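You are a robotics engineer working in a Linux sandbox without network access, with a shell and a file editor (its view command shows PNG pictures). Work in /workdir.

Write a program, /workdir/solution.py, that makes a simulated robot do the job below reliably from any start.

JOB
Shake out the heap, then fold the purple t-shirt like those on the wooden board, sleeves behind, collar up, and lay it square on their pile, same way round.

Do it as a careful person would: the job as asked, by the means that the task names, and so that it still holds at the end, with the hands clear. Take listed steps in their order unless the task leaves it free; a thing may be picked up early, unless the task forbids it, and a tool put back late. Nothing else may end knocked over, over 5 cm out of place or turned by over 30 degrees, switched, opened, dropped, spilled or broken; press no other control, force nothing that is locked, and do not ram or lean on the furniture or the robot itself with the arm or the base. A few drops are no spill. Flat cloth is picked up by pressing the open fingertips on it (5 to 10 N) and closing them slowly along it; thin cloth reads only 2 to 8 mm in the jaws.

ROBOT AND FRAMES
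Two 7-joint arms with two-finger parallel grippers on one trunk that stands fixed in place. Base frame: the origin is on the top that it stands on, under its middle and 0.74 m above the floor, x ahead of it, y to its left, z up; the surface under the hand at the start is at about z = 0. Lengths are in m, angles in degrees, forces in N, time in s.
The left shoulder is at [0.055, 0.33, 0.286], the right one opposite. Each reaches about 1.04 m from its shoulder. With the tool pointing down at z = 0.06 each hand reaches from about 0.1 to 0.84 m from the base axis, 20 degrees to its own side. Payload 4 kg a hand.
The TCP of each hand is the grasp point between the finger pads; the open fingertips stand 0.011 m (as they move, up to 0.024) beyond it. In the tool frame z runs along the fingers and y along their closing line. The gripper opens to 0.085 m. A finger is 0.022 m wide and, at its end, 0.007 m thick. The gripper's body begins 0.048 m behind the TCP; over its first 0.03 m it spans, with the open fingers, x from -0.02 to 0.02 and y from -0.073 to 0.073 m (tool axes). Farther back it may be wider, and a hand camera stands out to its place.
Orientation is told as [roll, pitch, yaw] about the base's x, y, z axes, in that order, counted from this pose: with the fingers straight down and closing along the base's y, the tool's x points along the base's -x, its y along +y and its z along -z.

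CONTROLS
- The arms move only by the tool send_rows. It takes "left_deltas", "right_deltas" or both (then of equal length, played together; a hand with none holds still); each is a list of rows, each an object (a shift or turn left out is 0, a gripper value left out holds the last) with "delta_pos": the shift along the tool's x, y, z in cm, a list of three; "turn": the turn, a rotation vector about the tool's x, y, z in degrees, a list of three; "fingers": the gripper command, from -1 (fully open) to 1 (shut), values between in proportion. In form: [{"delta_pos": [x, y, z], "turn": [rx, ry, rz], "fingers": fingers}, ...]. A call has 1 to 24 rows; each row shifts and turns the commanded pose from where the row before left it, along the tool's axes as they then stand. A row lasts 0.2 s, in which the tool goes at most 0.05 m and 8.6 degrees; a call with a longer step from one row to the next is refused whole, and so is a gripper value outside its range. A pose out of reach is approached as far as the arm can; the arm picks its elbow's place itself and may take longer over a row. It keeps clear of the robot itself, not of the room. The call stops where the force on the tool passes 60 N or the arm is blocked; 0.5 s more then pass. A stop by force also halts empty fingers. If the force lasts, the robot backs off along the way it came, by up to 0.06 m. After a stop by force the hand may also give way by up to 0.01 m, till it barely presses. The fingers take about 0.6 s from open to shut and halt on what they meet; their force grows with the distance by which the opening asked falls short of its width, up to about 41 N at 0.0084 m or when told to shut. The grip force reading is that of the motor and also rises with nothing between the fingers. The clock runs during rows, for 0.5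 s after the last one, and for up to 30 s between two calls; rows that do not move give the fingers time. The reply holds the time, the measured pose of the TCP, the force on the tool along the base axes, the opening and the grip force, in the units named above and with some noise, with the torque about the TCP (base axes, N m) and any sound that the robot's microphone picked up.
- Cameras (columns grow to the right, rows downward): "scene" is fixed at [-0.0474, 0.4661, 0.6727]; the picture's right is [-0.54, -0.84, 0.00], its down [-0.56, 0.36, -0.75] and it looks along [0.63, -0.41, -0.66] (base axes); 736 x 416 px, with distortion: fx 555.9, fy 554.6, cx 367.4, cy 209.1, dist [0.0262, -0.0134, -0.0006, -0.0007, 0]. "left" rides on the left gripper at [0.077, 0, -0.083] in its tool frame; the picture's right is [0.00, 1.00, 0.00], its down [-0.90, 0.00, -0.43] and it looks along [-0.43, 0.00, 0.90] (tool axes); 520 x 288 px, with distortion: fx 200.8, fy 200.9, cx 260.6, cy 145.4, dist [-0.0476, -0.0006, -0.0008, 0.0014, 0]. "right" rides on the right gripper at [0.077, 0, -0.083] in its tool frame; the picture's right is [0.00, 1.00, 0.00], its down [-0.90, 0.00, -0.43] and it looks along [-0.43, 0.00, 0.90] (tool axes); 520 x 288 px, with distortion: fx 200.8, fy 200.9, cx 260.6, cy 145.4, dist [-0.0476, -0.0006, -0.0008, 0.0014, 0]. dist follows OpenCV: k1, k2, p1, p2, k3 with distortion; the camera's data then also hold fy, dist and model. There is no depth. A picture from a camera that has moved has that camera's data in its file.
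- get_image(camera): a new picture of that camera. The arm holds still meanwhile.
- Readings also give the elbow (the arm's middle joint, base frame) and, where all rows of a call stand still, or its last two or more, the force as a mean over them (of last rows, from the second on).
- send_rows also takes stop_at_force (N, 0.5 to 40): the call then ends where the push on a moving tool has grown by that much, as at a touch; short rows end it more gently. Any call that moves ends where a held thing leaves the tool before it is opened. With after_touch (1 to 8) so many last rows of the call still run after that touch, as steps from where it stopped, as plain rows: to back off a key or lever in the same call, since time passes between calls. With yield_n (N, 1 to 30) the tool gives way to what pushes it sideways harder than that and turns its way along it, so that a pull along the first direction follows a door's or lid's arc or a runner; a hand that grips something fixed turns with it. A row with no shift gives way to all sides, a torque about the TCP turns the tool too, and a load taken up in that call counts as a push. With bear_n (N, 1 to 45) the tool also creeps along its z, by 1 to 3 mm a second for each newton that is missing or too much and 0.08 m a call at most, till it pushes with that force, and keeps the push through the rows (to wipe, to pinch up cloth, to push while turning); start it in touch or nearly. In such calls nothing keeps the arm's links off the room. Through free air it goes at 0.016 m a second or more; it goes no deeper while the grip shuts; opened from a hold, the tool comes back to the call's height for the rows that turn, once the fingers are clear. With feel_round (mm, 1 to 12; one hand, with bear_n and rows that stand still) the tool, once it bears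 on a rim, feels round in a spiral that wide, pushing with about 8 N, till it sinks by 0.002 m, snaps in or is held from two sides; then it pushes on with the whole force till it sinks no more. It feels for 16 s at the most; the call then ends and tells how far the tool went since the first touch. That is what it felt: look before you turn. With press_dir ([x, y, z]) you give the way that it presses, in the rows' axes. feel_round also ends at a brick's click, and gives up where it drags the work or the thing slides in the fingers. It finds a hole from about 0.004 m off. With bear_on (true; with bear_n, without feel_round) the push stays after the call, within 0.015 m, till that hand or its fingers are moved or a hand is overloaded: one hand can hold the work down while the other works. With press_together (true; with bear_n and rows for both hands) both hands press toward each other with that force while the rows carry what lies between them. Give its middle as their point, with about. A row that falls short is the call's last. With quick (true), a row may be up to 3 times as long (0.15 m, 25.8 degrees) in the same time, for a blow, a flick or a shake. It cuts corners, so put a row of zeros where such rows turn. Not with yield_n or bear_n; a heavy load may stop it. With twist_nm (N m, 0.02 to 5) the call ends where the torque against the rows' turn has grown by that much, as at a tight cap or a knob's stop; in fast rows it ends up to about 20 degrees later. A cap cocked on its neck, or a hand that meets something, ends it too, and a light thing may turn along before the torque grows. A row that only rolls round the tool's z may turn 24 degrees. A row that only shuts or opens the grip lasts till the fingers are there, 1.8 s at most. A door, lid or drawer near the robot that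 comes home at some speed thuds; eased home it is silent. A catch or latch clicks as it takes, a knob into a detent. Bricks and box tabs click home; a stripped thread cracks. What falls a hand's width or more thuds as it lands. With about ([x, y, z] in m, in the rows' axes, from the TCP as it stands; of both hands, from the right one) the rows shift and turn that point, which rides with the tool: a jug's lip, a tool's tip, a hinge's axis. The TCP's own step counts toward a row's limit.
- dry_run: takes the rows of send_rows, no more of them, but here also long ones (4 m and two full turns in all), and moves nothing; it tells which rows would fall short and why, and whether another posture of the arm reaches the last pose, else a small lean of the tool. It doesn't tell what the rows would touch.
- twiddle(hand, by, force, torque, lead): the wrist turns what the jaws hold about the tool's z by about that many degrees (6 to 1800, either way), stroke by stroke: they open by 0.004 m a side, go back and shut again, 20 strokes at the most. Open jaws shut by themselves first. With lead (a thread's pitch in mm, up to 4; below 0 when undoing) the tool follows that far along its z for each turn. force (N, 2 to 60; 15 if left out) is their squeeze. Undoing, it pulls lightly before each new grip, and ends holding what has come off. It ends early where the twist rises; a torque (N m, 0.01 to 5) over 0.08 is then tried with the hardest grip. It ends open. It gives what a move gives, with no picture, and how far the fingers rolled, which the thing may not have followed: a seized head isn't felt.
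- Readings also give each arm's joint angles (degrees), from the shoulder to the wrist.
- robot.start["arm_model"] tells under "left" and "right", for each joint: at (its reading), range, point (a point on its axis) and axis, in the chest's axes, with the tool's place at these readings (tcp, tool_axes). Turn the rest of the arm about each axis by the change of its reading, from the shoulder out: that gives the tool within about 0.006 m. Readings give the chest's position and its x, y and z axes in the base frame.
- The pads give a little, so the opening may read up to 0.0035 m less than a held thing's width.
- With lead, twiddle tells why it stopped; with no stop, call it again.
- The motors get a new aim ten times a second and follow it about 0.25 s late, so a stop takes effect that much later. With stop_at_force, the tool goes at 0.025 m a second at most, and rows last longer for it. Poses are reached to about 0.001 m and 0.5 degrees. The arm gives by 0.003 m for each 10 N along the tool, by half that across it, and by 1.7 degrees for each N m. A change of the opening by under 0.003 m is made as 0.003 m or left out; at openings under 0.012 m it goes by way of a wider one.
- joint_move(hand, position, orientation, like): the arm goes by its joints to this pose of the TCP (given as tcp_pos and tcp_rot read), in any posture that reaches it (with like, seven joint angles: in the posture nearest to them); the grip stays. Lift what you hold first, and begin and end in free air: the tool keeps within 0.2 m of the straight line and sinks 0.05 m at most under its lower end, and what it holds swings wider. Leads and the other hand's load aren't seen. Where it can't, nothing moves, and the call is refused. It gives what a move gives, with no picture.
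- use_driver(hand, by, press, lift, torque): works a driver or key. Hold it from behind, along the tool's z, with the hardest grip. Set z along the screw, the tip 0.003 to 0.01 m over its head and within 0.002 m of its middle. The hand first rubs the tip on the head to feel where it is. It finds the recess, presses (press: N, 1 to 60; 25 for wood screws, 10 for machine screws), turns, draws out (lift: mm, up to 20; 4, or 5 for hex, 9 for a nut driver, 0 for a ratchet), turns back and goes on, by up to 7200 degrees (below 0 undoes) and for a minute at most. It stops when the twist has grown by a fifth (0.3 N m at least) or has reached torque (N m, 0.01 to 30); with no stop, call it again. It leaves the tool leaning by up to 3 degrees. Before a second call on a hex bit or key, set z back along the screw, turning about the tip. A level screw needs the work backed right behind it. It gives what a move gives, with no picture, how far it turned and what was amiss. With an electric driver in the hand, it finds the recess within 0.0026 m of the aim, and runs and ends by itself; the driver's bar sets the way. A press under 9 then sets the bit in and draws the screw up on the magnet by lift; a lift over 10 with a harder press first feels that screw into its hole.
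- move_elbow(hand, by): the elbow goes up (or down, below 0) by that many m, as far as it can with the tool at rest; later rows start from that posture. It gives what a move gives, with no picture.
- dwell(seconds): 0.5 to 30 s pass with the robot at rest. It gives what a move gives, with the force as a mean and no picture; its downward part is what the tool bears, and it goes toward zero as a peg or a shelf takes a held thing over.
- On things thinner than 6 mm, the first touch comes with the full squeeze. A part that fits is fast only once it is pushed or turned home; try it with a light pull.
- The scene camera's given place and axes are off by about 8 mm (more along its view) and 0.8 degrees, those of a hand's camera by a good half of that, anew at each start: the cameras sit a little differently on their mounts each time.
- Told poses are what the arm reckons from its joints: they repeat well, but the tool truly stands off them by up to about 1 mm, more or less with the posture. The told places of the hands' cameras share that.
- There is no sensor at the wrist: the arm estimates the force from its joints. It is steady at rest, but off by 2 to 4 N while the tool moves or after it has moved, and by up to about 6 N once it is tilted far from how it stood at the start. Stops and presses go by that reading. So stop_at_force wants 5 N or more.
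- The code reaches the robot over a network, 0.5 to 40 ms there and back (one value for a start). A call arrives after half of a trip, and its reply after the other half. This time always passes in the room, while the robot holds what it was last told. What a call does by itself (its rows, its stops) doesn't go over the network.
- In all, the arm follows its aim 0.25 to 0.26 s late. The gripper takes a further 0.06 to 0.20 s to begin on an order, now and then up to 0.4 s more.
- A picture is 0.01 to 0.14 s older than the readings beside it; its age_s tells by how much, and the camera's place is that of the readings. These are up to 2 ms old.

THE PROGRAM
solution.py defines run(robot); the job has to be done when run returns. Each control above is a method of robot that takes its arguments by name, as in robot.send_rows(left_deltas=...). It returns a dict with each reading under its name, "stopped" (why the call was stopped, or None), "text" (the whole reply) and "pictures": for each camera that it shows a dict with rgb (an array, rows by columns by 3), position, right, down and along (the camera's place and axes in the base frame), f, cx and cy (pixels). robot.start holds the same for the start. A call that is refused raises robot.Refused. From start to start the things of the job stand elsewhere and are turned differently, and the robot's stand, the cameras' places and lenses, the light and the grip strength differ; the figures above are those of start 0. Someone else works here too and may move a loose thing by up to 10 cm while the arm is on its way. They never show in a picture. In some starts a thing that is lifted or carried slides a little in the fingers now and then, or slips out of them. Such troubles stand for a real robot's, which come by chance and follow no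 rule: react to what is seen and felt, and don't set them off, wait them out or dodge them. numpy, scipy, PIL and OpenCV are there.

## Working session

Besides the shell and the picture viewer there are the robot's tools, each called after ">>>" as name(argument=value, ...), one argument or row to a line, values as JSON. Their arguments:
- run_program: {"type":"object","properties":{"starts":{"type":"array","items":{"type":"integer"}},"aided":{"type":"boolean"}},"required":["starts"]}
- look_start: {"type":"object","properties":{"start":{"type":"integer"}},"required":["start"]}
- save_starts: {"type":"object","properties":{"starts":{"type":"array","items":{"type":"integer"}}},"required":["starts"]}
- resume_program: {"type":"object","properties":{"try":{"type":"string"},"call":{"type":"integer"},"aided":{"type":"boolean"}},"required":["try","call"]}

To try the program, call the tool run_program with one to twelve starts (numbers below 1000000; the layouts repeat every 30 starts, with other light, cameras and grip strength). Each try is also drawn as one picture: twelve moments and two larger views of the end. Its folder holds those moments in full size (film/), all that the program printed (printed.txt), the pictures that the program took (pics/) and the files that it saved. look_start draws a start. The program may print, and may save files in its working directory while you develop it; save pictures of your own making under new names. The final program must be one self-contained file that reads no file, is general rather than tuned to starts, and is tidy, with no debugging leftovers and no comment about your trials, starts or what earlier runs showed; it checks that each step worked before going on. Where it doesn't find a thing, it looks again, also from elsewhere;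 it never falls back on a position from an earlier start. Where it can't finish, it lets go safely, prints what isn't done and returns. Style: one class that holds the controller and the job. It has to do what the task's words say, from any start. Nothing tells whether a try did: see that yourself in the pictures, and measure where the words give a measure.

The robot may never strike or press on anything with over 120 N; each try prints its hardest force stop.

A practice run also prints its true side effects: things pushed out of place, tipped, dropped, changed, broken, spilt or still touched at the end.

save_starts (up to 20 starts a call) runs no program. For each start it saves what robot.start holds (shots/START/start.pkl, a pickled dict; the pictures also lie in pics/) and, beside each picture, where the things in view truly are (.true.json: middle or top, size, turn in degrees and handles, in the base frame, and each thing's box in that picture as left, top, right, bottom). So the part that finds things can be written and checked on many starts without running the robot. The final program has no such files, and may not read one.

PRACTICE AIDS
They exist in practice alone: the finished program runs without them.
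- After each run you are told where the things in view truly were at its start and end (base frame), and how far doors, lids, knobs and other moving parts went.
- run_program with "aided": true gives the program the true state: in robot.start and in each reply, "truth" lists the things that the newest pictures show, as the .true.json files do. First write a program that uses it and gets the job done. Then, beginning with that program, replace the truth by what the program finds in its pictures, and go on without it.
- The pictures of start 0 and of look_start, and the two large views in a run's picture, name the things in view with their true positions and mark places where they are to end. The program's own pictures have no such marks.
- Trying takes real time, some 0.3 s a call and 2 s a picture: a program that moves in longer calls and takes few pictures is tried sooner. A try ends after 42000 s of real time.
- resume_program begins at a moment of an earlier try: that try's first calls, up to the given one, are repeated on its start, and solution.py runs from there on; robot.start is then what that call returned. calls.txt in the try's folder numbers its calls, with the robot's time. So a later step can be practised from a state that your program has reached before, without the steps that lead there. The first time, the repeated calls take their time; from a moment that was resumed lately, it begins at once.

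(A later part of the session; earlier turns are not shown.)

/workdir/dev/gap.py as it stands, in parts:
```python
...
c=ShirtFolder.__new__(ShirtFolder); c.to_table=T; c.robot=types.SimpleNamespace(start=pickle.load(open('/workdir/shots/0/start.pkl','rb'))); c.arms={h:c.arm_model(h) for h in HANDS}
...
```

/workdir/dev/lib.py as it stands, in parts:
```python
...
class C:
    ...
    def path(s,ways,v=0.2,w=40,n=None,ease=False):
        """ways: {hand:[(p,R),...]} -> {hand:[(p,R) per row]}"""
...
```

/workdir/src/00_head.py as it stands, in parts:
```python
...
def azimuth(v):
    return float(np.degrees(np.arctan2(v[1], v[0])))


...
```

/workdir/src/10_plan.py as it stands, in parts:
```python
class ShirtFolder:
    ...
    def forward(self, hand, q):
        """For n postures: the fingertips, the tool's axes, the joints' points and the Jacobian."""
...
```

```bash
cd /workdir && cat dev/dbg.py dev/gap.py dev/fin.py dev/sum.sh dev/pl.py dev/see.py; nproc; free -g; ls runs | tail -30
```

```text
# ---- dev harness
FAKE=bool(__import__('os').environ.get('FAKE'))
import time as _time, json as _json, pickle as _pickle
np.set_printoptions(precision=3,suppress=True,linewidth=200)
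_ARM={'arm_model': {'left': {'at': [-94.68, -24.51, -62.26, 112.91, -21.89, 79.83, -141.24], 'range': [[-175.0, 175.0], [-126.0, 126.0], [-175.0, 175.0], [2.0, 145.0], [-175.0, 175.0], [-117.0, 117.0], [-175.0, 175.0]], 'point': [[0.06, 0.33, -0.1283], [0.0546, 0.3296, 0.0], [0.0554, 0.2421, 0.1915], [0.0659, 0.1502, 0.3806], [0.2293, 0.2738, 0.3415], [0.3107, 0.339, 0.3228], [0.3108, 0.3389, 0.1553]], 'axis': [[0.0, 0.0, -1.0], [-0.9967, -0.0816, 0.0], [0.0338, -0.4134, 0.9099], [-0.5297, 0.7646, 0.3671], [0.7675, 0.6163, -0.1763], [-0.6261, 0.7798, 0.0002], [0.0001, 0.0003, -1.0]], 'slides': [False, False, False, False, False, False, False], 'tcp': [0.3108, 0.3389, 0.0133], 'tool_axes': [[-1.0, -0.0001, -0.0001], [-0.0001, 1.0, 0.0003], [0.0001, 0.0003, -1.0]]}, 'right': {'at': [51.75, 26.92, 0.88, 74.52, -0.41, 78.53, 129.1], 'range': [[-175.0, 175.0], [-126.0, 126.0], [-175.0, 175.0], [2.0, 145.0], [-175.0, 175.0], [-117.0, 117.0], [-175.0, 175.0]], 'point': [[0.06, -0.33, -0.1283], [0.0642, -0.3333, 0.0], [0.1282, -0.2625, 0.1876], [0.1822, -0.1837, 0.3752], [0.3061, -0.0211, 0.3338], [0.3715, 0.0595, 0.3127], [0.3714, 0.0597, 0.1453]], 'axis': [[0.0, 0.0, 1.0], [-0.7853, 0.6191, 0.0], [-0.2803, -0.3556, -0.8916], [-0.7768, 0.6297, -0.0069], [-0.6183, -0.7605, 0.1984], [-0.7759, 0.6308, 0.0001], [-0.0002, -0.0004, 1.0]], 'slides': [False, False, False, False, False, False, False], 'tcp': [0.3714, 0.0598, 0.0032], 'tool_axes': [[-1.0, 0.0003, -0.0002], [0.0003, 1.0, 0.0004], [0.0002, 0.0004, -1.0]]}}, 'chest axes': [[1.0, -0.0002, 0.0], [0.0002, 1.0, 0.0], [0.0, 0.0, 1.0]], 'chest position': [0.0, -0.0, 0.286]}
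class Rob:
    def __init__(s,r,n0=0):
        s.r=r; s.Refused=r.Refused; s.start=dict(r.start); s.n=n0; s.t0=_time.time(); s.job=None; s.truth=r.start.get('truth'); s.quiet=False
        if 'arm_model' not in s.start or s.start['time_s']>0: s.start.update(_ARM)
    def __getattr__(s,name):
        def f(**kw):
            L=getattr(s.r,name)(**kw); s.n+=1; j=s.job; T=j.to_table if j else np.eye(3)
            if name=='get_image':
                s.truth=L.get('truth') or s.truth; msg=''
                for t in L.get('truth') or []:
                    if 'own_corners' in t: msg=f"own {(np.array(t['own_corners'])@T.T).round(3).tolist()} neck {(T@t['neck']).round(3)} open {t['lies_open']}"
                print(f"#{s.n} pic {kw['camera']}",msg); return L
            hs=[h for h in HANDS if h+'_deltas' in kw or kw.get('hand')==h]
            ex=' '.join(l for l in L['text'].split('\n') if 'reach' in l or 'sound' in l or 'heard' in l)
            if not s.quiet or ex or L['stopped']: print(f"#{s.n} t{L['time_s']} rt{_time.time()-s.t0:.0f} {name[:4]}",*[f"{h[0]}{T@L[h+'_tcp_pos']} q{np.round(L[h+'_joint angles']).astype(int).tolist()} Fz{L[h+'_wrist_force'][2]} w{L[h+'_grip_width']}" for h in hs],L['stopped'] or '',ex)
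            return L
        return f
class Dev(ShirtFolder):
    def __init__(s,robot,walls=None,n0=0):
        s.fixed=walls; r=Rob(robot,n0); super().__init__(r); r.job=s
    def find_corner(s):
        if s.fixed is not None: return turn(45*UP),np.array(s.fixed)
        T,w=super().find_corner(); print('walls',w,azimuth(T[:,0])); return T,w
    def plan(s,*a,**k):
        t=_time.process_time(); s.tried=[]
        try: return super().plan(*a,**k)
        finally:
            b=min(s.tried,key=lambda r:(max(r[0],.6),r[1])); s.flaws=b[2]
            print('  plan flaw %.2f cost %.0f tries %d'%(b[0],b[1],len(s.tried)),f'in {_time.process_time()-t:.1f}s',why(s) if b[0]>.75 else '')
    def path_terms(s,Q,t):
        r=super().path_terms(Q,t); s.stash=r[1][0],r[0][0]; return r
    def sim(s,h,q,poses):
        q=q[None]
        for p,R in poses:
            for _ in range(2):
                tip,tool,_,J=s.forward(h,q); e=np.hstack([p-tip,np.radians(turn_of(R@tool.transpose(0,2,1)))])
                q=q+np.degrees(np.linalg.pinv(J[0].T)@e[0])
        return q[0]
    def send(s,rows,*a,**k):
        pred={}
        for h,r in rows.items():
            kn=[s.aim[h]]+list(r); pred[h]=s.sim(h,s.joints(h),[(a_[0]+(b[0]-a_[0])*t,turn(turn_of(b[1]@a_[1].T)*t)@a_[1]) for a_,b in zip(kn,kn[1:]) for t in (.25,.5,.75,1)])
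        ok=super().send(rows,*a,**k)
        for h in rows:
            d=s.joints(h)-pred[h]
            if np.abs(d).max()>3: print('  ctrl off',h,d.round())
        return ok
    def refine(s,Q,t,slip=12.):
        r=super().refine(Q,t,slip)
        if slip<12: print('  mended %.2f'%r[2])
        else: s.tried.append((r[2],r[1],s.stash))
        return r
    def true(s):
        t=[t for t in s.robot.truth if 'own_corners' in t][0]
        return np.array(t['own_corners'])@s.to_table.T,s.to_table@t['neck'],s.to_table@t['centre']
V=lambda *a:np.array(a,float)

import sys as _sys, traceback as _tb, os as _os
def run(robot):
    if not _os.environ.get('FAKE'): _sys.stdout=open('log.txt','w',buffering=1)
    try: exp(robot)
    except Exception as e:
        print(''.join(_tb.format_exception(e)[-4:])); _sys.__stdout__.write('ERR %r\n'%e)
_LAY={0.311:0,0.3567:1,0.2557:2,0.2924:3,0.2492:4,0.3289:5,0.4042:6,0.307:7,0.2041:8,0.2354:9,0.2643:10,0.2322:11,0.3621:12,0.2457:13,0.2537:14,0.2822:15,0.2154:16,0.2437:17,0.3123:18,0.2339:19}
def layout(robot): return _LAY[min(_LAY,key=lambda k:abs(k-robot.start['left_tcp_pos'][0]))]
_PILES={0:(-.323,-.239,-115),1:(-.23,-.138,-120),2:(-.381,-.341,-141),5:(-.264,-.25,-141),6:(-.229,-.127,-124),7:(-.307,-.239,-128),8:(-.381,-.271,-125),9:(-.398,-.305,-144),10:(-.334,-.318,-122),17:(-.392,-.324,-134),3:(-.413,-.376,-136)}
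def pile_of(L):
    x,y,a=_PILES[L]; return turn(45*UP)@V(x,y,.047),a+135.
def why(c):
    fl,fa=c.flaws; k=fl[2:].argmax()+2; n=(fa.shape[1]-70)//2
    names=['p']*3+['R']*6+['rwall']*19+['lwall']*19+['post']*19+['table']*18+['self']*10+['lim']*7+['nat']*2+['q6']+['floor']*19+['up']+['sing']*3+['q4']
    names=['L'+x for x in names]+['R'+x for x in names]+['arms']*19+['col']*30+['brush']*20+['span','slope','Ltwy','Ltwz','Rtwy','Rtwz']
    o=np.argsort(-np.abs(fa[k]))[:4]; return f'knot {k//3}/{len(fl)//3} '+' '.join(f'{names[i]}{i-names.index(names[i])}:{fa[k,i]:.1f}' for i in o)
# gap.py RUN S... : least model gaps (walls, post) at logged postures
import sys,re,os,pickle,types; sys.path.insert(0,'/workdir/dev'); os.environ['FAKE']='1'
from see import *
c=ShirtFolder.__new__(ShirtFolder); c.to_table=T; c.robot=types.SimpleNamespace(start=pickle.load(open('/workdir/shots/0/start.pkl','rb'))); c.arms={h:c.arm_model(h) for h in HANDS}
tr=dict(p=np.zeros((1,3)),R=np.eye(3)[None],p_weight=0,R_weight=0,floor=np.zeros((1,1)),hang=np.zeros((1,1)))
def gaps(h,q,w):
    b=c.arm_terms(h,np.array([q],float),tr)[2]; x,y,z,r=b[0,4:].T
    g={'rwall':w[0]-x-r,'lwall':w[1]-y-r,'post':c.post_gaps(b[:,4:])[0]}
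    return {k:(v.min(),int(v.argmin())+4,z[v.argmin()]) for k,v in g.items()}
if __name__=='__main__':
  lim=float(os.environ.get('LIM',.03))
  for s in sys.argv[2:]:
    c.walls=w=np.array(WALLS[int(s)%30]) if int(s)%30 in WALLS else None; step=''
    for l in open(f'runs/{sys.argv[1]}_start{s}/log.txt'):
        if l.startswith('walls') and w is None: c.walls=w=np.array([float(x) for x in re.findall(r'[\d.]+',l)[:2]])
        if l.startswith('STEP'): step=l.split()[1]
        for m in re.finditer(r' ([lr])\[[^\]]*\] q(\[[^\]]*\])',l):
            h='left' if m[1]=='l' else 'right'; q=eval(m[2])
            for k,(g,i,z) in gaps(h,q,w).items():
                if g<lim or ('(%s hand): the arm was bl'%h in l or h+' hand out of' in l) and g<.06: print('s'+s,step,l.split()[0],h,k,'%.3f ball %d z %.2f'%(g,i,z),q,'STOP' if 'stopped' in l or 'reach' in l else '')
# fin.py RUN S... : final packets in the pile's frame (collar up) with the pile's outline -> pics/t.png
import sys,os,re,subprocess; sys.path.insert(0,'/workdir/dev')
from see import *
run=sys.argv[1]; ims=[]; res=float(os.environ.get('RES',.0013)); n=int(os.environ.get('C',4))
for s in sys.argv[2:]:
    files=[f for f in sorted(glob.glob(f'runs/{run}_start{s}/pics/*.png')) if '/000_' not in f]; step=''; last=None; pf=None; shots=[]
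    for l in open(f'runs/{run}_start{s}/log.txt'):
        if l.startswith('STEP'): step=l.split()[1]
        if re.match(r'#\d+ pic',l) and files:
            last=files.pop(0)
            if step=='look' and 'right' in last and pf: shots.append((pf,last)); pf=None
        if l.startswith('PILE'): pf=last
    for pf,f in shots:
        c=job(f); ps=c.shape([pic(pf)],pink,PILE_TOP,PILE_SIDE); pile=c.measure_packet(ps); p=pic(f); sh=c.shape([p],purple,PILE_TOP+.006,PILE_SIDE)
        u,v=pile.up,left_of(pile.up); a,b=np.meshgrid(np.arange(.21,-.21,-res),np.arange(.23,-.24,-res))
        im=np.nan_to_num(sample(p,p['rgb'],at(pile.middle,PILE_TOP+.006)+a[...,None]*v+b[...,None]*u)).astype(np.uint8).copy()
        px=lambda q:(int((.21-(q-pile.middle)@v)/res),int((.23-(q-pile.middle)@u)/res))
        for q in ps.line[::3]: cv2.circle(im,px(q),0,(255,255,0))
        al,ac=(sh.line-pile.middle)@u,(sh.line-pile.middle)@v
        E=lambda o,w:round(1000*float((c.edge(sh,pile.middle+o,w)-pile.middle)@w))
        ch=c.find_print(sh,u); pr=''
        if ch: pr='print %+.0f %+.0f a%+.1f'%(1000*(ch[0]-pile.middle)@u,1000*(ch[0]-pile.middle)@v,azimuth(ch[1])-azimuth(u))
        print('s%-3s pile %.0fx%.0f'%(s,pile.length*1e3,pile.width*1e3),'L %.0f W %.0f'%(np.ptp(al)*1e3,np.ptp(ac)*1e3),'top',[E(k*v,u) for k in(.115,.075,0,-.075,-.115)],'bot',[E(k*v,-u) for k in(.12,0,-.12)],'lft',[E(k*u,v) for k in(.11,.03,-.06,-.15)],'rgt',[E(k*u,-v) for k in(.11,.03,-.06,-.15)],pr)
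        cv2.putText(im,'s'+s,(4,14),0,.5,(255,255,255)); ims.append(im)
ims+=[ims[0]*0]*(-len(ims)%min(n,len(ims)))
Image.fromarray(np.vstack([np.hstack(ims[i:i+n]) for i in range(0,len(ims),n)])).save('/workdir/pics/t.png')
#!/bin/bash
r=$1; shift; cd /workdir
for s in "$@"; do echo "s$s $(grep -E '^(STEP|Start|Trying|HALF|FINAL|Not|The|Trace)' runs/${r}_start$s/log.txt | sed 's/STEP /|/; s/Trying again:/?/; s/Starting over:/!/; s/; the commanded.*//; s/Not done.*/NOTDONE/; s/The shirt lies.*/DONE/; s/  */ /g' | tr '\n' ' ')"; done
# pl.py RUN START... : list picture files with their step, e.g. used as $(python3 dev/pl.py 019 0 -s hem -c left -n 0)
import sys,glob,re,argparse
a=argparse.ArgumentParser(); a.add_argument('run'); a.add_argument('starts',nargs='+'); a.add_argument('-p',nargs='*',default=[])
a=a.parse_args()
for s in a.starts:
    d=f'runs/{a.run}_start{s}'; files=[f for f in sorted(glob.glob(d+'/pics/*.png')) if '/000_' not in f]; step=''; rows=[]
    for l in open(d+'/log.txt'):
        if l.startswith('STEP'): step=l.split()[1]
        m=re.match(r'#\d+ pic (\w+)',l)
        if m and files: rows.append((step,m[1],files.pop(0)))
    if not a.p: print(s,' '.join(f"{st}:{f.split('/')[-1][:-4]}" for st,c,f in rows))
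    for p in a.p:
        st,c,n=p.split(':'); r=[f for x,y,f in rows if x==st and y.startswith(c)]
        try: print(r[int(n)])
        except IndexError: pass
# see.py png[+png]... : draw outline + features (calibrated, fused) -> pics/t.png
import sys,os; sys.path.insert(0,'/workdir/dev')
from top import *
import glob,pickle,types
src=''.join(open(f).read() for f in sorted(glob.glob('/workdir/src/[0-8]*.py'))); exec(src,g); globals().update(g)
WALLS={0:(.495,.585),7:(.495,.585),11:(.495,.585),18:(.495,.585),1:(.495,.685),6:(.495,.685),12:(.495,.685),5:(.545,.635),10:(.545,.535),15:(.545,.535),14:(.545,.485)}
for k in (2,3,4,13): WALLS[k]=(.545,.435)
for k in (8,9,16,17,19): WALLS[k]=(.495,.485)
_J={}
def job(f):
    n=int([x for x in f.split('/') if 'start' in x or x.isdigit()][0].split('start')[-1]); d=os.path.dirname(f)
    if d not in _J:
        c=_J[d]=ShirtFolder.__new__(ShirtFolder); c.to_table=np.eye(3); pics={h:load(f'{d}/000_{h}.png',np.eye(3)) for h in HANDS}
        c.robot=types.SimpleNamespace(start={'pictures':pics}); c.reading={h+'_grip_width':.085 for h in HANDS}
        def pose(h):
            p=pics[h]; R=frame(p['along'],-p['down'])@frame(CAMERA_ALONG,CAMERA_UP).T; return p['position']-R@CAMERA_PLACE,R
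        c.pose=pose; c.mount_errors={h:c.mount_error(h) for h in HANDS}; c.free={h:c.free_pixels(h) for h in HANDS}
        if n%30 in WALLS: c.walls=np.array(WALLS[n%30])
        else: c.walls=c.find_corner()[1]
        c.to_table=T
    return _J[d]
def pic(f,w=.085):
    c=job(f); h='left' if 'left' in f else 'right'; c.reading[h+'_grip_width']=w
    return c.picture(h,{'pictures':{h:load(f,np.eye(3))}})
if __name__=='__main__':
    kw=dict(x=(-.15,.56),y=(-.2,.6),res=.002); kw.update(eval('dict(%s)'%os.environ.get('K',''))); n=int(os.environ.get('C',4)); ims=[]
    fs=sys.argv[1:]; k=int(os.environ.get('F',1)); w=float(os.environ.get('W',.085))
    for i in range(0,len(fs),k):
        f=fs[i]; c=job(f); ps=[pic(x,w) for x in fs[i:i+k]]; im=top(ps[0],**kw)
        s=c.shape(ps) if 'z' not in kw else c.shape(ps,purple,kw['z'],PILE_SIDE)
        px=lambda q:(int((q[0]-kw['x'][0])/kw['res']),int((kw['y'][1]-q[1])/kw['res']))
        txt=f.split('/')[-3][4:].replace('start','s')+' '+f.split('/')[-1][:-4]
        if s:
            for q,ok in zip(s.line[::3],s.plain[::3]): cv2.circle(im,px(q),0,(0,255,0) if ok else (255,0,0))
            for q,o in c.find_hem(s) or []: cv2.line(im,px(q),px(q+o*.03),(255,0,0),2)
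            r=c.find_print(s,X)
            if r: cv2.line(im,px(r[0]-.15*r[1]),px(r[0]+.24*r[1]),(255,255,0)); txt+=' a%.1f'%azimuth(r[1])
        if '/000_' not in f and os.path.exists(os.path.dirname(f)+'/../log.txt'):
            files=[x for x in sorted(glob.glob(os.path.dirname(f)+'/*.png')) if '/000_' not in x]; ls=[l for l in open(os.path.dirname(f)+'/../log.txt') if ' pic ' in l]
            l=ls[files.index(f)]
            if 'own' in l:
                for j,q in enumerate(eval(l[l.index('[['):l.index(']]')+2])): cv2.circle(im,px(q),3,(255,255,0) if j<2 else (0,255,255),-1 if q[2]<.03 else 1)
        cv2.putText(im,txt,(30,im.shape[0]-6),0,.45,(255,255,255)); ims.append(im)
    ims+=[ims[0]*0]*(-len(ims)%min(n,len(ims)))
    Image.fromarray(np.vstack([np.hstack(ims[i:i+n]) for i in range(0,len(ims),n)])).save('/workdir/pics/t.png')
2
               total        used        free      shared  buff/cache   available
Mem:               3           0           3           0           0           3
Swap:              0           0           0
020_start3
020_start4
020_start5
020_start6
020_start8
020_start9
021_start0
021_start1
021_start10
021_start13
021_start14
021_start15
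021_start2
021_start3
021_start4
021_start5
021_start6
021_start9
022_start0
022_start1
022_start10
022_start14
022_start16
022_start2
022_start3
022_start4
022_start5
022_start6
022_start8
022_start9
```

```bash
cd /workdir && dev/sum.sh 022 0 1 2 3 4 5 6 7 8 9 10 11 12 13 14 15 16 17 18 19 2>/dev/null | cut -c1-900
```

```text
s0 |tip |diag |ab |hem |turn |carry HALF skew -1.266 aside 0.008 L 0.376 W 0.464 print 0.116 bow 0.000 fault 1.08 |look DONE 
s1 |tip |diag |ab |hem |turn |carry HALF skew -0.945 aside -0.002 L 0.377 W 0.485 print 0.126 bow 0.003 fault 1.12 |look DONE 
s2 |tip |diag |ab |hem |turn |carry HALF skew -0.293 aside 0.009 L 0.373 W 0.469 print 0.116 bow 0.002 fault 0.85 |look DONE 
s3 |tip |diag |ab |hem |turn |carry HALF skew -10.300 aside -0.037 L 0.352 W 0.499 print 0.128 bow -0.002 fault 2.58 ! the half fold is not neat |down NOTDONE 
s4 |tip |diag |ab |hem |turn |carry HALF skew -0.358 aside -0.000 L 0.361 W 0.466 print 0.116 bow 0.001 fault 0.12 |look DONE 
s5 |tip |diag |ab |hem |turn |carry HALF skew -0.957 aside 0.001 L 0.377 W 0.481 print 0.120 bow 0.005 fault 1.13 |look DONE 
s6 |tip |diag |ab |hem |turn |carry HALF skew 0.252 aside 0.003 L 0.374 W 0.479 print 0.122 bow 0.003 fault 0.92 ! a move was cut short: out of reach |down NOTDONE 
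s7 
s8 |tip |diag |ab |hem ? a pinch caught no cloth |hem ! a move was cut short: stopped in row 3 (left hand): the held thing left the tool |down NOTDONE 
s9 |tip |diag |ab |hem ? a pinch caught no cloth |hem |turn |carry HALF skew -1.124 aside -0.010 L 0.376 W 0.478 print 0.125 bow -0.000 fault 1.10 |look DONE 
s10 |tip |diag |ab |hem |turn |carry HALF skew -0.360 aside -0.000 L 0.381 W 0.472 print 0.122 bow 0.002 fault 1.42 |look DONE 
s11 
s12 
s13 
s14 |tip |diag |ab |hem |turn |carry HALF skew 4.230 aside -0.042 L 0.376 W 0.335 print 0.118 bow 0.004 fault 3.86 ! the half fold is not neat |down NOTDONE 
s15 
s16 |tip |diag |ab |hem |turn |carry HALF skew -1.251 aside -0.011 L 0.380 W 0.480 print 0.121 bow 0.002 fault 1.37 |look DONE 
s17 
s18 
s19 
```

```bash
cd /workdir && for s in 8 9 16; do echo == $s; awk '/^STEP hem/{f=1} /^STEP turn/{f=0} f' runs/022_start$s/log.txt | grep -v ' pic ' | cut -c1-260 | head -24; done; LIM=.027 python3 dev/gap.py 022 0 1 2 3 4 5 6 8 9 10 14 16 | cut -c1-130 | head -70
```

```text
== 8
STEP hem
  plan flaw 0.08 cost 2 tries 1 in 0.2s 
#42 t76.8 rt1889 send l[0.094 0.121 0.395] q[62, -2, -25, 94, 15, 84, -85] Fz-0.8 w0.0852 r[0.357 0.258 0.143] q[37, 27, -1, 105, 8, 43, 41] Fz-0.8 w0.0305  
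TAKE {'left': ([0.016, 0.298, 0.0], 261), 'right': ([0.336, 0.003, 0.0], 24)}
  plan flaw 0.63 cost 283 tries 4 in 3.8s 
#44 t85.2 rt1900 send l[0.021 0.292 0.113] q[68, 21, 12, 132, 13, 45, 31] Fz-3.6 w0.0852 r[0.34  0.007 0.114] q[10, 20, -10, 131, -4, 46, 159] Fz-1.5 w0.0852  
  ctrl off left [ 3.  0.  5.  0. -2. -0.  2.]
CLOSE left [-0.001  0.003]
CLOSE right [-0.005  0.   ]
#47 t86.5 rt1911 send l[0.023 0.287 0.05 ] q[76, 38, 12, 129, 17, 42, 21] Fz-3.2 w0.0504 r[0.34  0.008 0.053] q[13, 32, -12, 132, 5, 35, 157] Fz-1.3 w0.0504  
#48 t89.1 rt1980 send l[0.022 0.292 0.028] q[77, 42, 13, 130, 18, 37, 19] Fz4.2 w0.0264 r[0.333 0.01  0.029] q[12, 35, -12, 134, 4, 28, 160] Fz-0.8 w0.0257 stopped in row 7 (right hand): the arm was blocked (upper arm on something outside); the commanded pose 
#49 t90.2 rt2012 send l[0.022 0.292 0.028] q[77, 42, 13, 130, 18, 37, 19] Fz6.3 w0.0228 r[0.333 0.01  0.029] q[11, 36, -14, 134, 6, 28, 158] Fz-0.8 w0.0257  
#50 t91.9 rt2042 send l[0.021 0.292 0.096] q[76, 30, 12, 129, 18, 50, 22] Fz-3.2 w0.0247 r[0.334 0.01  0.099] q[3, 24, -23, 131, 5, 43, 157] Fz-1.5 w0.0257  
  ctrl off right [-4.  1. -6. -0.  3.  0. -4.]
Trying again: a pinch caught no cloth
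STEP hem
  plan flaw 0.10 cost 11 tries 1 in 0.2s 
#51 t95.1 rt2045 send l[0.097 0.12  0.392] q[90, -2, 3, 95, 15, 84, -78] Fz-0.3 w0.0852 r[0.355 0.181 0.227] q[14, 16, -22, 105, 4, 59, 132] Fz-0.9 w0.0257  
  ctrl off left [-5.  0. -4.  0. -1. -1.  1.]
TAKE {'left': ([0.02, 0.294, 0.0], 263), 'right': ([0.335, -0.004, 0.0], 14)}
  plan flaw 0.67 cost 308 tries 2 in 1.9s 
#53 t101.7 rt2052 send l[0.021 0.296 0.112] q[13, 15, -22, 138, 0, 34, 118] Fz-1.0 w0.0852 r[0.34  0.001 0.113] q[11, 20, -9, 132, -4, 46, 160] Fz-1.3 w0.0852  
  ctrl off left [ 3.  0.  4. -0. -2.  0.  3.]
CLOSE left [ 0.002 -0.002]
== 9
STEP hem
  plan flaw 0.09 cost 10 tries 1 in 0.3s 
#42 t76.0 rt1991 send l[0.092 0.121 0.395] q[48, -2, -38, 94, 14, 84, -82] Fz0.4 w0.0853 r[0.326 0.236 0.175] q[28, 38, -33, 88, 31, 79, -138] Fz-2.0 w0.0301  
TAKE {'left': ([0.014, 0.303, 0.0], 262), 'right': ([0.328, 0.019, 0.0], 7)}
  plan flaw 0.62 cost 296 tries 2 in 1.8s 
#44 t81.2 rt2023 send l[0.042 0.123 0.328] q[51, -1, 0, 110, -24, 81, 39] Fz-0.8 w0.0853 r[0.34  0.14  0.327] q[14, -5, -32, 110, 15, 62, -96] Fz0.7 w0.0853  
#45 t84.3 rt2026 send l[0.019 0.311 0.112] q[19, 21, -1, 131, -14, 46, 157] Fz0.3 w0.0853 r[0.332 0.024 0.114] q[10, 21, -16, 129, -1, 46, -24] Fz-0.4 w0.0853  
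CLOSE left [-0.006  0.   ]
CLOSE right [-0.006  0.003]
#48 t85.7 rt2028 send l[0.02  0.311 0.051] q[16, 33, -6, 131, -12, 36, 157] Fz0.5 w0.0505 r[0.331 0.026 0.054] q[16, 32, -15, 131, 8, 35, -22] Fz-0.6 w0.0505  
  ctrl off left [-3.  1. -4. -0.  3. -1. -4.]
#49 t87.2 rt2062 send l[0.014 0.309 0.027] q[8, 38, -14, 134, -6, 28, 154] Fz3.6 w0.0381 r[0.324 0.029 0.027] q[16, 36, -14, 132, 8, 29, -23] Fz6.1 w0.0375 stopped in row 6 (left hand): the arm was blocked (upper arm on something outside); the commanded pose i
  ctrl off left [-4.  1. -6. -0.  7. -1. -8.]
#50 t88.7 rt2105 send l[0.014 0.309 0.028] q[8, 38, -15, 134, -6, 28, 154] Fz5.6 w0.0245 r[0.323 0.029 0.028] q[16, 36, -14, 132, 8, 29, -23] Fz5.8 w0.0239  
#51 t89.9 rt2136 send l[0.014 0.309 0.095] q[6, 26, -18, 132, -7, 43, 153] Fz-1.1 w0.0239 r[0.324 0.028 0.096] q[14, 25, -18, 129, 4, 43, -20] Fz-2.6 w0.0239  
Trying again: a pinch caught no cloth
STEP hem
  plan flaw 0.19 cost 20 tries 1 in 0.2s 
#52 t94.1 rt2145 send l[0.087 0.128 0.394] q[-23, -40, -54, 98, -27, 87, -15] Fz1.5 w0.0849 r[0.315 0.143 0.213] q[20, 18, -19, 105, 2, 66, -26] Fz-1.3 w0.0239  
TAKE {'left': ([0.009, 0.294, 0.0], -87), 'right': ([0.319, 0.001, 0.0], 3)}
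  plan flaw 0.63 cost 232 tries 1 in 1.1s 
#54 t98.6 rt2150 send l[0.014 0.289 0.112] q[28, 24, -36, 132, 29, 50, 6] Fz-0.3 w0.0849 r[0.325 0.006 0.111] q[15, 22, -7, 129, -6, 49, -17] Fz-1.7 w0.0853  
CLOSE left [-0.007  0.003]
CLOSE right [-0.005  0.006]
== 16
STEP hem
  plan flaw 0.07 cost 2 tries 1 in 0.2s 
#42 t76.5 rt1940 send l[0.093 0.119 0.395] q[71, -2, -17, 94, 16, 85, -86] Fz-0.6 w0.0852 r[0.36  0.266 0.147] q[44, 27, 9, 105, 0, 42, 68] Fz-0.9 w0.03  
TAKE {'left': ([0.006, 0.285, 0.0], -84), 'right': ([0.325, 0.016, 0.0], 3)}
  plan flaw 0.59 cost 233 tries 2 in 2.5s 
#44 t83.7 rt1948 send l[0.012 0.277 0.111] q[91, 26, 35, 131, 2, 47, 40] Fz-3.3 w0.0852 r[0.33  0.02  0.112] q[10, 21, -11, 130, -7, 46, 156] Fz-1.6 w0.0852  
  ctrl off left [ 6.  1.  8.  0. -4. -0.  5.]
CLOSE left [-0.003  0.003]
CLOSE right [-0.002  0.003]
  mended 0.59
#47 t85.7 rt1962 send l[0.014 0.274 0.05 ] q[89, 40, 30, 129, -2, 41, 38] Fz0.3 w0.0504 r[0.329 0.023 0.052] q[15, 32, -11, 130, 1, 36, 158] Fz-1.4 w0.0504  
#48 t88.5 rt2038 send l[0.012 0.278 0.029] q[88, 44, 28, 131, -2, 36, 37] Fz10.7 w0.004 r[0.328 0.026 0.029] q[12, 37, -14, 131, 4, 30, 156] Fz9.0 w0.0076  
#49 t92.3 rt2150 send l[0.207 0.404 0.756] q[75, -9, 34, 49, 11, 84, 94] Fz-2.6 w0.0036 r[ 0.215 -0.019  0.751] q[-14, -46, -22, 61, -5, 93, 57] Fz-2.7 w0.0032  
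#50 t95.8 rt2221 send l[0.147 0.404 0.731] q[76, -14, 34, 50, 9, 93, 99] Fz0.1 w0.0036 r[ 0.151 -0.018  0.724] q[-11, -50, -25, 61, -9, 96, 55] Fz-1.9 w0.0032  
#52 t99.6 rt2288 send l[0.438 0.413 0.492] q[64, 19, 52, 71, -33, 55, 116] Fz1.2 w0.0036 r[ 0.44  -0.011  0.492] q[-30, -38, -33, 104, 9, 73, 60] Fz-2.8 w0.0032  
#54 t103.7 rt2378 send l[0.112 0.411 0.1  ] q[63, 30, 46, 122, -19, 40, 137] Fz0.3 w0.0032 r[ 0.113 -0.014  0.12 ] q[-34, -61, -77, 131, -52, 78, 51] Fz-0.3 w0.0032  
#56 t105.3 rt2407 send l[0.113 0.411 0.1  ] q[62, 30, 46, 122, -19, 40, 137] Fz-0.4 w0.0252 r[ 0.113 -0.013  0.12 ] q[-34, -61, -77, 131, -52, 78, 52] Fz-0.9 w0.0252  
#57 t106.6 rt2409 send l[0.112 0.411 0.171] q[70, 22, 54, 117, -11, 52, 131] Fz-3.4 w0.0252 r[ 0.113 -0.013  0.191] q[-30, -55, -67, 124, -42, 85, 47] Fz-1.2 w0.0252  
s1 hem #48 right rwall 0.026 ball 8 z 0.62 [16, 36, -21, 134, 11, 24, 134] 
s2 hem #48 right rwall 0.009 ball 8 z 0.62 [-4, 37, -17, 135, 8, 30, 155] 
s2 hem #54 right post 0.017 ball 11 z 0.45 [-35, -63, -76, 131, -49, 88, 46] 
s2 hem #56 right post 0.021 ball 11 z 0.45 [-35, -62, -76, 132, -49, 88, 46] 
s2 turn #69 right post 0.022 ball 16 z 0.10 [34, 50, -42, 129, 14, 37, -24] 
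s2 turn #71 right post 0.022 ball 16 z 0.10 [34, 50, -42, 129, 14, 37, -24] 
s2 turn #72 right post 0.025 ball 18 z 0.15 [30, 41, -52, 127, 6, 48, -25] 
s2 carry #82 right post 0.026 ball 20 z 0.91 [40, -8, -33, 50, -41, 51, 112] 
s3 hem #48 right rwall 0.013 ball 8 z 0.62 [-4, 36, -24, 139, 23, 23, 140] 
s3 hem #50 left lwall 0.026 ball 9 z 0.69 [85, -13, 29, 48, 18, 97, 88] 
s3 hem #54 right post 0.026 ball 12 z 0.41 [-26, -80, -60, 133, -51, 96, 29] 
s3 turn #69 right post 0.023 ball 16 z 0.10 [31, 51, -45, 129, 16, 38, -24] 
s4 hem #47 right rwall 0.023 ball 8 z 0.63 [-2, 35, -26, 133, 16, 38, 149] 
s4 hem #48 right rwall 0.012 ball 8 z 0.61 [0, 39, -24, 134, 18, 31, 147] 
s4 turn #69 right post 0.022 ball 16 z 0.10 [31, 52, -47, 129, 21, 38, -30] 
s4 turn #71 right post 0.022 ball 16 z 0.10 [31, 52, -47, 129, 21, 38, -30] 
s5 hem #54 right post 0.027 ball 16 z 0.17 [-43, -47, -89, 130, -59, 56, 70] 
s5 hem #56 right post 0.027 ball 16 z 0.17 [-43, -47, -89, 130, -59, 56, 70] 
s6 hem #48 right rwall 0.019 ball 8 z 0.62 [15, 37, -21, 134, 10, 25, 140] 
s6 hem #54 right post 0.021 ball 10 z 0.54 [-50, -45, -99, 125, -52, 54, 29] 
s6 hem #56 right post 0.021 ball 10 z 0.54 [-50, -45, -99, 125, -52, 54, 29] 
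s6 carry #83 left post 0.032 ball 14 z 0.84 [18, -42, 8, 66, -79, 100, -59] STOP
s8 hem #48 right rwall 0.015 ball 8 z 0.63 [12, 35, -12, 134, 4, 28, 160] STOP
s8 hem #49 right rwall 0.009 ball 8 z 0.62 [11, 36, -14, 134, 6, 28, 158] 
s8 hem #57 left lwall 0.015 ball 9 z 0.63 [14, 34, -20, 140, 12, 16, 130] STOP
s8 hem #57 right rwall 0.009 ball 8 z 0.63 [10, 35, -14, 135, 8, 27, 156] STOP
s8 hem #58 left lwall 0.012 ball 9 z 0.63 [13, 34, -21, 140, 12, 17, 130] 
s8 hem #58 right rwall 0.002 ball 8 z 0.62 [9, 36, -16, 135, 10, 28, 154] 
s9 hem #48 left lwall 0.025 ball 9 z 0.64 [16, 33, -6, 131, -12, 36, 157] 
s9 hem #49 left lwall -0.018 ball 9 z 0.62 [8, 38, -14, 134, -6, 28, 154] STOP
s9 hem #49 right rwall 0.026 ball 8 z 0.62 [16, 36, -14, 132, 8, 29, -23] STOP
s9 hem #50 left lwall -0.018 ball 9 z 0.62 [8, 38, -15, 134, -6, 28, 154] 
s9 hem #50 right rwall 0.026 ball 8 z 0.62 [16, 36, -14, 132, 8, 29, -23] 
s9 hem #51 left lwall 0.022 ball 9 z 0.66 [6, 26, -18, 132, -7, 43, 153] 
s9 hem #64 right post 0.023 ball 11 z 0.48 [-35, -52, -88, 129, -47, 69, -135] 
s9 hem #66 right post 0.025 ball 11 z 0.48 [-35, -52, -88, 130, -47, 68, -134] 
s9 turn #79 right post 0.024 ball 15 z 0.11 [-100, -45, -143, 129, -55, 60, -70] 
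s9 turn #81 right post 0.024 ball 15 z 0.11 [-100, -45, -143, 129, -55, 60, -69] 
s9 turn #82 right post 0.010 ball 14 z 0.11 [-93, -34, -139, 126, -46, 66, -83] 
s9 carry #85 right post 0.025 ball 8 z 0.59 [-72, -42, 45, 95, 50, 101, -64] 
s10 hem #48 right rwall 0.019 ball 8 z 0.61 [1, 38, -22, 134, 11, 29, 145] 
s10 turn #69 right post 0.026 ball 16 z 0.10 [29, 46, -34, 123, -2, 37, -36] 
s10 turn #71 right post 0.026 ball 16 z 0.10 [29, 46, -34, 123, -2, 37, -36] 
s14 hem #48 right rwall 0.013 ball 8 z 0.61 [-1, 38, -19, 134, 10, 30, 152] 
s14 turn #69 right post 0.024 ball 16 z 0.11 [19, 54, -54, 129, 28, 35, -7] 
s16 hem #48 right rwall 0.009 ball 8 z 0.62 [12, 37, -14, 131, 4, 30, 156] 
s16 hem #54 right post 0.022 ball 11 z 0.46 [-34, -61, -77, 131, -52, 78, 51] 
s16 hem #56 right post 0.022 ball 11 z 0.46 [-34, -61, -77, 131, -52, 78, 52] 
s16 turn #69 right post 0.018 ball 16 z 0.11 [-110, -50, -144, 129, -59, 68, 105] 
s16 turn #71 right post 0.018 ball 16 z 0.11 [-110, -50, -144, 129, -59, 68, 105] 
s16 turn #72 right post 0.011 ball 14 z 0.11 [-104, -38, -141, 128, -51, 72, 92] 
```

```bash
cd /workdir && cat > dev/pin.py <<'E'
# pin.py RUN STEP S... : ridge azimuth goal/actual, lean and jaw width at the pinches of a step
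import sys; sys.path.insert(0,'/workdir/dev')
from gap import *
for s in sys.argv[3:]:
    step=''; goal=None
    for l in open(f'runs/{sys.argv[1]}_start{s}/log.txt'):
        if l.startswith('STEP'): step=l.split()[1]
        if l.startswith('TAKE') and step==sys.argv[2]: goal=eval(l[5:])
        ms=list(re.finditer(r' ([lr])\[([^\]]*)\] q(\[[^\]]*\]) Fz(\S+) w(\S+)',l))
        if goal and ms and all(float(m[2].split()[2])<.036 for m in ms if {'l':'left','r':'right'}[m[1]] in goal):
            out='s%-3s'%s
            for m in ms:
                h={'l':'left','r':'right'}[m[1]]
                if h not in goal: continue
                q=eval(m[3]); R=c.forward(h,np.array([q],float))[1][0]; a=azimuth(R[:,1])+90
                out+=' | %s (%.2f,%.2f) goal %4d off %+3d lean %2d q7 %4d F %5s w %s'%(m[1],*goal[h][0][:2],goal[h][1]%180,(a-goal[h][1]+90)%180-90,np.degrees(np.arccos(-R[2,2])),q[6],m[4],m[5])
            print(out); goal=None
E
python3 dev/pin.py 022 hem 0 1 2 3 4 5 6 8 9 10 14 16; python3 dev/pin.py 021 hem 0 1 2 3 4 5 6 9 10 13 14 15;  awk '/^STEP carry/{f=1} f' runs/022_start6/log.txt | grep -v ' pic ' | cut -c1-420 | sed -n 8,22p
```

```text
s0   | l (-0.04,0.32) goal   95 off +43 lean 41 q7   14 F   6.3 w 0.0072 | r (0.29,0.04) goal    2 off +30 lean 24 q7    3 F  10.4 w 0.0061
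s1   | l (-0.03,0.33) goal   84 off -30 lean 31 q7   36 F   5.5 w 0.0035 | r (0.29,0.04) goal    9 off +35 lean 13 q7  134 F   3.0 w 0.0051
s2   | l (0.04,0.26) goal   85 off +26 lean 12 q7   71 F   8.3 w 0.006 | r (0.37,-0.03) goal    1 off +38 lean 21 q7  155 F   7.3 w 0.0072
s3   | l (0.04,0.25) goal   98 off +18 lean 23 q7   38 F   7.2 w 0.006 | r (0.36,-0.02) goal   23 off +21 lean 14 q7  140 F  10.7 w 0.0085
s4   | l (0.06,0.26) goal   98 off +18 lean 23 q7   37 F  12.6 w 0.0048 | r (0.34,-0.03) goal    9 off +41 lean 20 q7  147 F  11.2 w 0.0069
s5   | l (-0.03,0.33) goal   90 off +51 lean 40 q7   18 F   5.7 w 0.0068 | r (0.27,0.04) goal   12 off -36 lean  9 q7  129 F   7.6 w 0.0077
s6   | l (-0.04,0.31) goal   90 off -31 lean 37 q7   37 F   8.6 w 0.0044 | r (0.29,0.03) goal    5 off +43 lean 15 q7  140 F   6.4 w 0.004
s8   | l (0.02,0.30) goal   81 off +42 lean 33 q7   19 F   4.2 w 0.0264 | r (0.34,0.00) goal   24 off +27 lean 17 q7  160 F  -0.8 w 0.0257
s8   | l (0.02,0.29) goal   83 off -31 lean 11 q7  130 F   1.9 w 0.0473 | r (0.34,-0.00) goal   14 off +37 lean 16 q7  156 F  -2.1 w 0.0499
s9   | l (0.01,0.30) goal   82 off -25 lean 22 q7  154 F   3.6 w 0.0381 | r (0.33,0.02) goal    7 off +51 lean 16 q7  -23 F   6.1 w 0.0375
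s9   | l (0.01,0.29) goal   93 off +38 lean 29 q7  -14 F   9.8 w 0.0031 | r (0.32,0.00) goal    3 off +52 lean 23 q7  -14 F   6.0 w 0.0031
s10  | l (-0.00,0.28) goal  102 off +32 lean 31 q7   22 F   8.6 w 0.004 | r (0.32,0.01) goal    5 off +36 lean 19 q7  145 F   5.3 w 0.0053
s14  | l (0.03,0.27) goal   92 off +32 lean 26 q7   33 F   5.5 w 0.006 | r (0.35,-0.01) goal    4 off +38 lean 20 q7  152 F   7.5 w 0.0064
s16  | l (0.01,0.28) goal   96 off +31 lean 32 q7   37 F  10.7 w 0.004 | r (0.33,0.02) goal    3 off +46 lean 18 q7  156 F   9.0 w 0.0076
s0   | l (-0.03,0.32) goal  101 off +41 lean 35 q7    2 F   6.0 w 0.008 | r (0.30,0.05) goal   23 off +14 lean 20 q7    4 F   8.4 w 0.0036
s1   | l (-0.02,0.31) goal   96 off +45 lean 34 q7 -156 F   6.8 w 0.0049 | r (0.27,0.04) goal    6 off +38 lean 18 q7  144 F   9.7 w 0.0073
s3   | l (0.02,0.26) goal   93 off +26 lean 28 q7 -155 F   3.6 w 0.0032 | r (0.34,-0.03) goal    0 off +47 lean 25 q7  156 F   4.3 w 0.0037
s5   | l (-0.06,0.34) goal   87 off +57 lean 44 q7 -156 F   6.1 w 0.0068 | r (0.28,0.06) goal   18 off  -4 lean  4 q7  154 F   7.1 w 0.0047
s9   | l (0.01,0.29) goal   78 off +48 lean 31 q7   11 F   4.7 w 0.0047 | r (0.32,-0.01) goal  177 off +65 lean 25 q7  -12 F   4.9 w 0.0037
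s10  | l (0.01,0.30) goal   90 off +30 lean 35 q7  -13 F  13.4 w 0.0068 | r (0.31,-0.01) goal    2 off +50 lean 22 q7  -33 F  11.6 w 0.0048
s13  | l (0.03,0.30) goal   86 off +34 lean 28 q7 -155 F  10.9 w 0.0249 | r (0.33,-0.00) goal  173 off +34 lean 24 q7  154 F   4.1 w 0.0252
s13  | l (0.03,0.30) goal   89 off +32 lean 30 q7   18 F  16.9 w 0.0045 | r (0.33,-0.01) goal  175 off +49 lean 23 q7  154 F  13.2 w 0.0045
s15  | l (0.01,0.29) goal   94 off +31 lean 31 q7 -157 F   8.7 w 0.0032 | r (0.32,0.00) goal    2 off +25 lean 27 q7  155 F   4.9 w 0.004
PILE [-0.076 -0.257  0.047] 11.75 0.35039324331628646 0.27684481757243823
  plan flaw 0.16 cost 5 tries 1 in 0.2s 
#77 t144.9 rt2835 send l[0.065 0.557 0.441] q[-20, -4, -15, 88, -2, 77, 3] Fz0.6 w0.0852 r[0.327 0.077 0.419] q[50, -14, 13, 99, 2, 84, 17] Fz0.5 w0.0852  
TAKE {'left': ([0.094, 0.451, 0.0], 2), 'right': ([0.299, 0.459, 0.0], 2)}
  plan flaw 0.61 cost 563 tries 1 in 1.6s 
#78 t150.2 rt2840 send l[0.094 0.45  0.054] q[-5, 33, -24, 125, 28, 28, 2] Fz-0.3 w0.0752 r[0.3   0.46  0.055] q[49, 61, 21, 55, -24, 68, -73] Fz0.6 w0.0752  
  ctrl off left [-2.  1. -3. -0.  3.  1. -3.]
#79 t153.3 rt2943 send l[0.096 0.452 0.028] q[-1, 36, -19, 126, 31, 23, -1] Fz8.3 w0.0076 r[0.3   0.461 0.029] q[50, 63, 22, 56, -25, 65, -72] Fz5.5 w0.0068  
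  mended 0.53
#80 t158.0 rt3108 send l[0.104 0.365 0.54 ] q[-16, -9, -34, 71, -5, 101, 27] Fz0.2 w0.0072 r[0.304 0.364 0.543] q[51, 12, 25, 62, -26, 76, -71] Fz-0.1 w0.0064  
#82 t162.4 rt3238 send l[-0.057  0.045  0.75 ] q[14, -40, 4, 80, -69, 100, -38] Fz-2.3 w0.0068 r[0.1   0.171 0.753] q[64, -25, 12, 92, -48, 43, -42] Fz-2.4 w0.0064  
  ctrl off left [ 4. -0. -1. -0.  3. -3. -1.]
#83 t165.1 rt3319 send l[-0.149  0.006  0.839] q[18, -42, 8, 66, -79, 100, -59] Fz-4.0 w0.0068 r[-0.01   0.135  0.856] q[60, -21, -7, 81, -48, 33, -50] Fz-1.4 w0.0064  left hand out of reach, approached as far as the arm can: row 6 (row 6: the arm would meet the robot's body; short by 0.02 m and 1.0 degrees)
  ctrl off left [ 3.  4. 12. 30. 21. 25. 35.]
  ctrl off right [ 56.   9.  65.  46. -38. -16.  39.]
```

```bash
cd /workdir && awk '/^STEP down/{f=1} f' runs/022_start6/log.txt | cut -c1-260; for s in 0 1 2 4 5 9 10 16; do awk '/^STEP carry/{f=1} f' runs/022_start$s/log.txt | grep -E 'send l\[-0.[012].* 0\.[789]' | cut -c1-170; done; ls runs/022_start6
```

```text
STEP down
#84 t166.3 rt3352 send l[-0.149  0.006  0.839] q[18, -42, 8, 66, -79, 100, -59] Fz-3.4 w0.03  
  plan flaw 0.07 cost 17 tries 1 in 0.8s 
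#85 t171.2 rt3474 send l[0.036 0.516 0.705] q[-20, -22, 8, 75, -32, 78, -48] Fz2.0 w0.03 r[0.106 0.293 0.638] q[50, -8, -9, 81, -10, 46, -22] Fz-2.8 w0.0064  
#86 t175.2 rt3578 send l[-0.069  0.424  0.82 ] q[-23, -38, 6, 67, -20, 77, -38] Fz1.3 w0.03 r[0.387 0.156 0.145] q[40, 28, 5, 105, 10, 60, 17] Fz-0.7 w0.0064  
#87 t176.5 rt3607 send r[0.387 0.156 0.145] q[40, 28, 5, 105, 10, 60, 17] Fz-1.1 w0.0252  
#88 t177.7 rt3618 send r[0.387 0.155 0.216] q[40, 22, 4, 99, 10, 72, 19] Fz0.2 w0.0252  
Not done: the shirt does not lie neatly folded on the pile.
#82 t162.0 rt3367 send l[-0.129  0.042  0.8  ] q[21, -47, 12, 93, -85, 94, -42] Fz-2.3 w0.0061 r[0.035 0.153 0.8  ] q[20, -23, -19, 75, -52, 59, 125] Fz-0.8 w0.0061  
#82 t161.7 rt3460 send l[-0.079  0.028  0.785] q[16, -39, 4, 75, -72, 100, -42] Fz0.3 w0.0065 r[0.073 0.155 0.788] q[68, -26, 8, 92, -45, 36, -48] Fz-2.2 w0.0065  
#82 t161.9 rt3371 send l[-0.242 -0.057  0.931] q[29, -45, -7, 49, -59, 77, -88] Fz1.9 w0.0063 r[-0.106  0.097  0.933] q[40, -8, -33, 50, -41, 51, 112] Fz-1.5 w0.0063  
#82 t159.9 rt3534 send l[-0.222 -0.032  0.905] q[32, -48, -2, 65, -69, 75, -71] Fz-0.6 w0.0076 r[-0.066  0.118  0.906] q[13, -10, -41, 47, -50, 65, 112] Fz-3.6 w0.0053  
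#84 t168.8 rt3776 send l[-0.266 -0.476  0.706] q[-3, -63, -50, 66, -117, 50, -60] Fz0.5 w0.0076 r[-0.06  -0.429  0.703] q[58, -38, -31, 56, -56, 100, 25] Fz-1.6 w0.0048  
#82 t169.8 rt3401 send l[-0.121  0.029  0.813] q[35, -37, 0, 60, -54, 95, -75] Fz-4.5 w0.0065 r[0.029 0.16  0.812] q[44, -18, -8, 75, -47, 53, 124] Fz-0.3 w0.0068  
#93 t184.4 rt3962 send l[-0.198 -0.016  0.885] q[11, -50, 13, 70, -89, 93, -69] Fz-2.5 w0.0071 r[-0.063  0.129  0.881] q[-145, 17, 156, 63, -42, 51, -64] Fz-2.0 w0.0071  
#82 t161.9 rt3309 send l[-0.14   0.029  0.835] q[33, -38, 6, 65, -68, 96, -60] Fz-0.7 w0.0068 r[0.015 0.147 0.835] q[51, -21, -6, 81, -52, 42, -47] Fz-4.2 w0.0068  
#82 t166.6 rt3316 send l[-0.235 -0.049  0.933] q[29, -42, -4, 47, -63, 81, -83] Fz-1.7 w0.0068 r[-0.106  0.1    0.935] q[21, -4, -47, 45, -48, 58, 113] Fz-1.4 w0.0068  
calls.txt
film
film.png
log.txt
pics
printed.txt
solution.py
```

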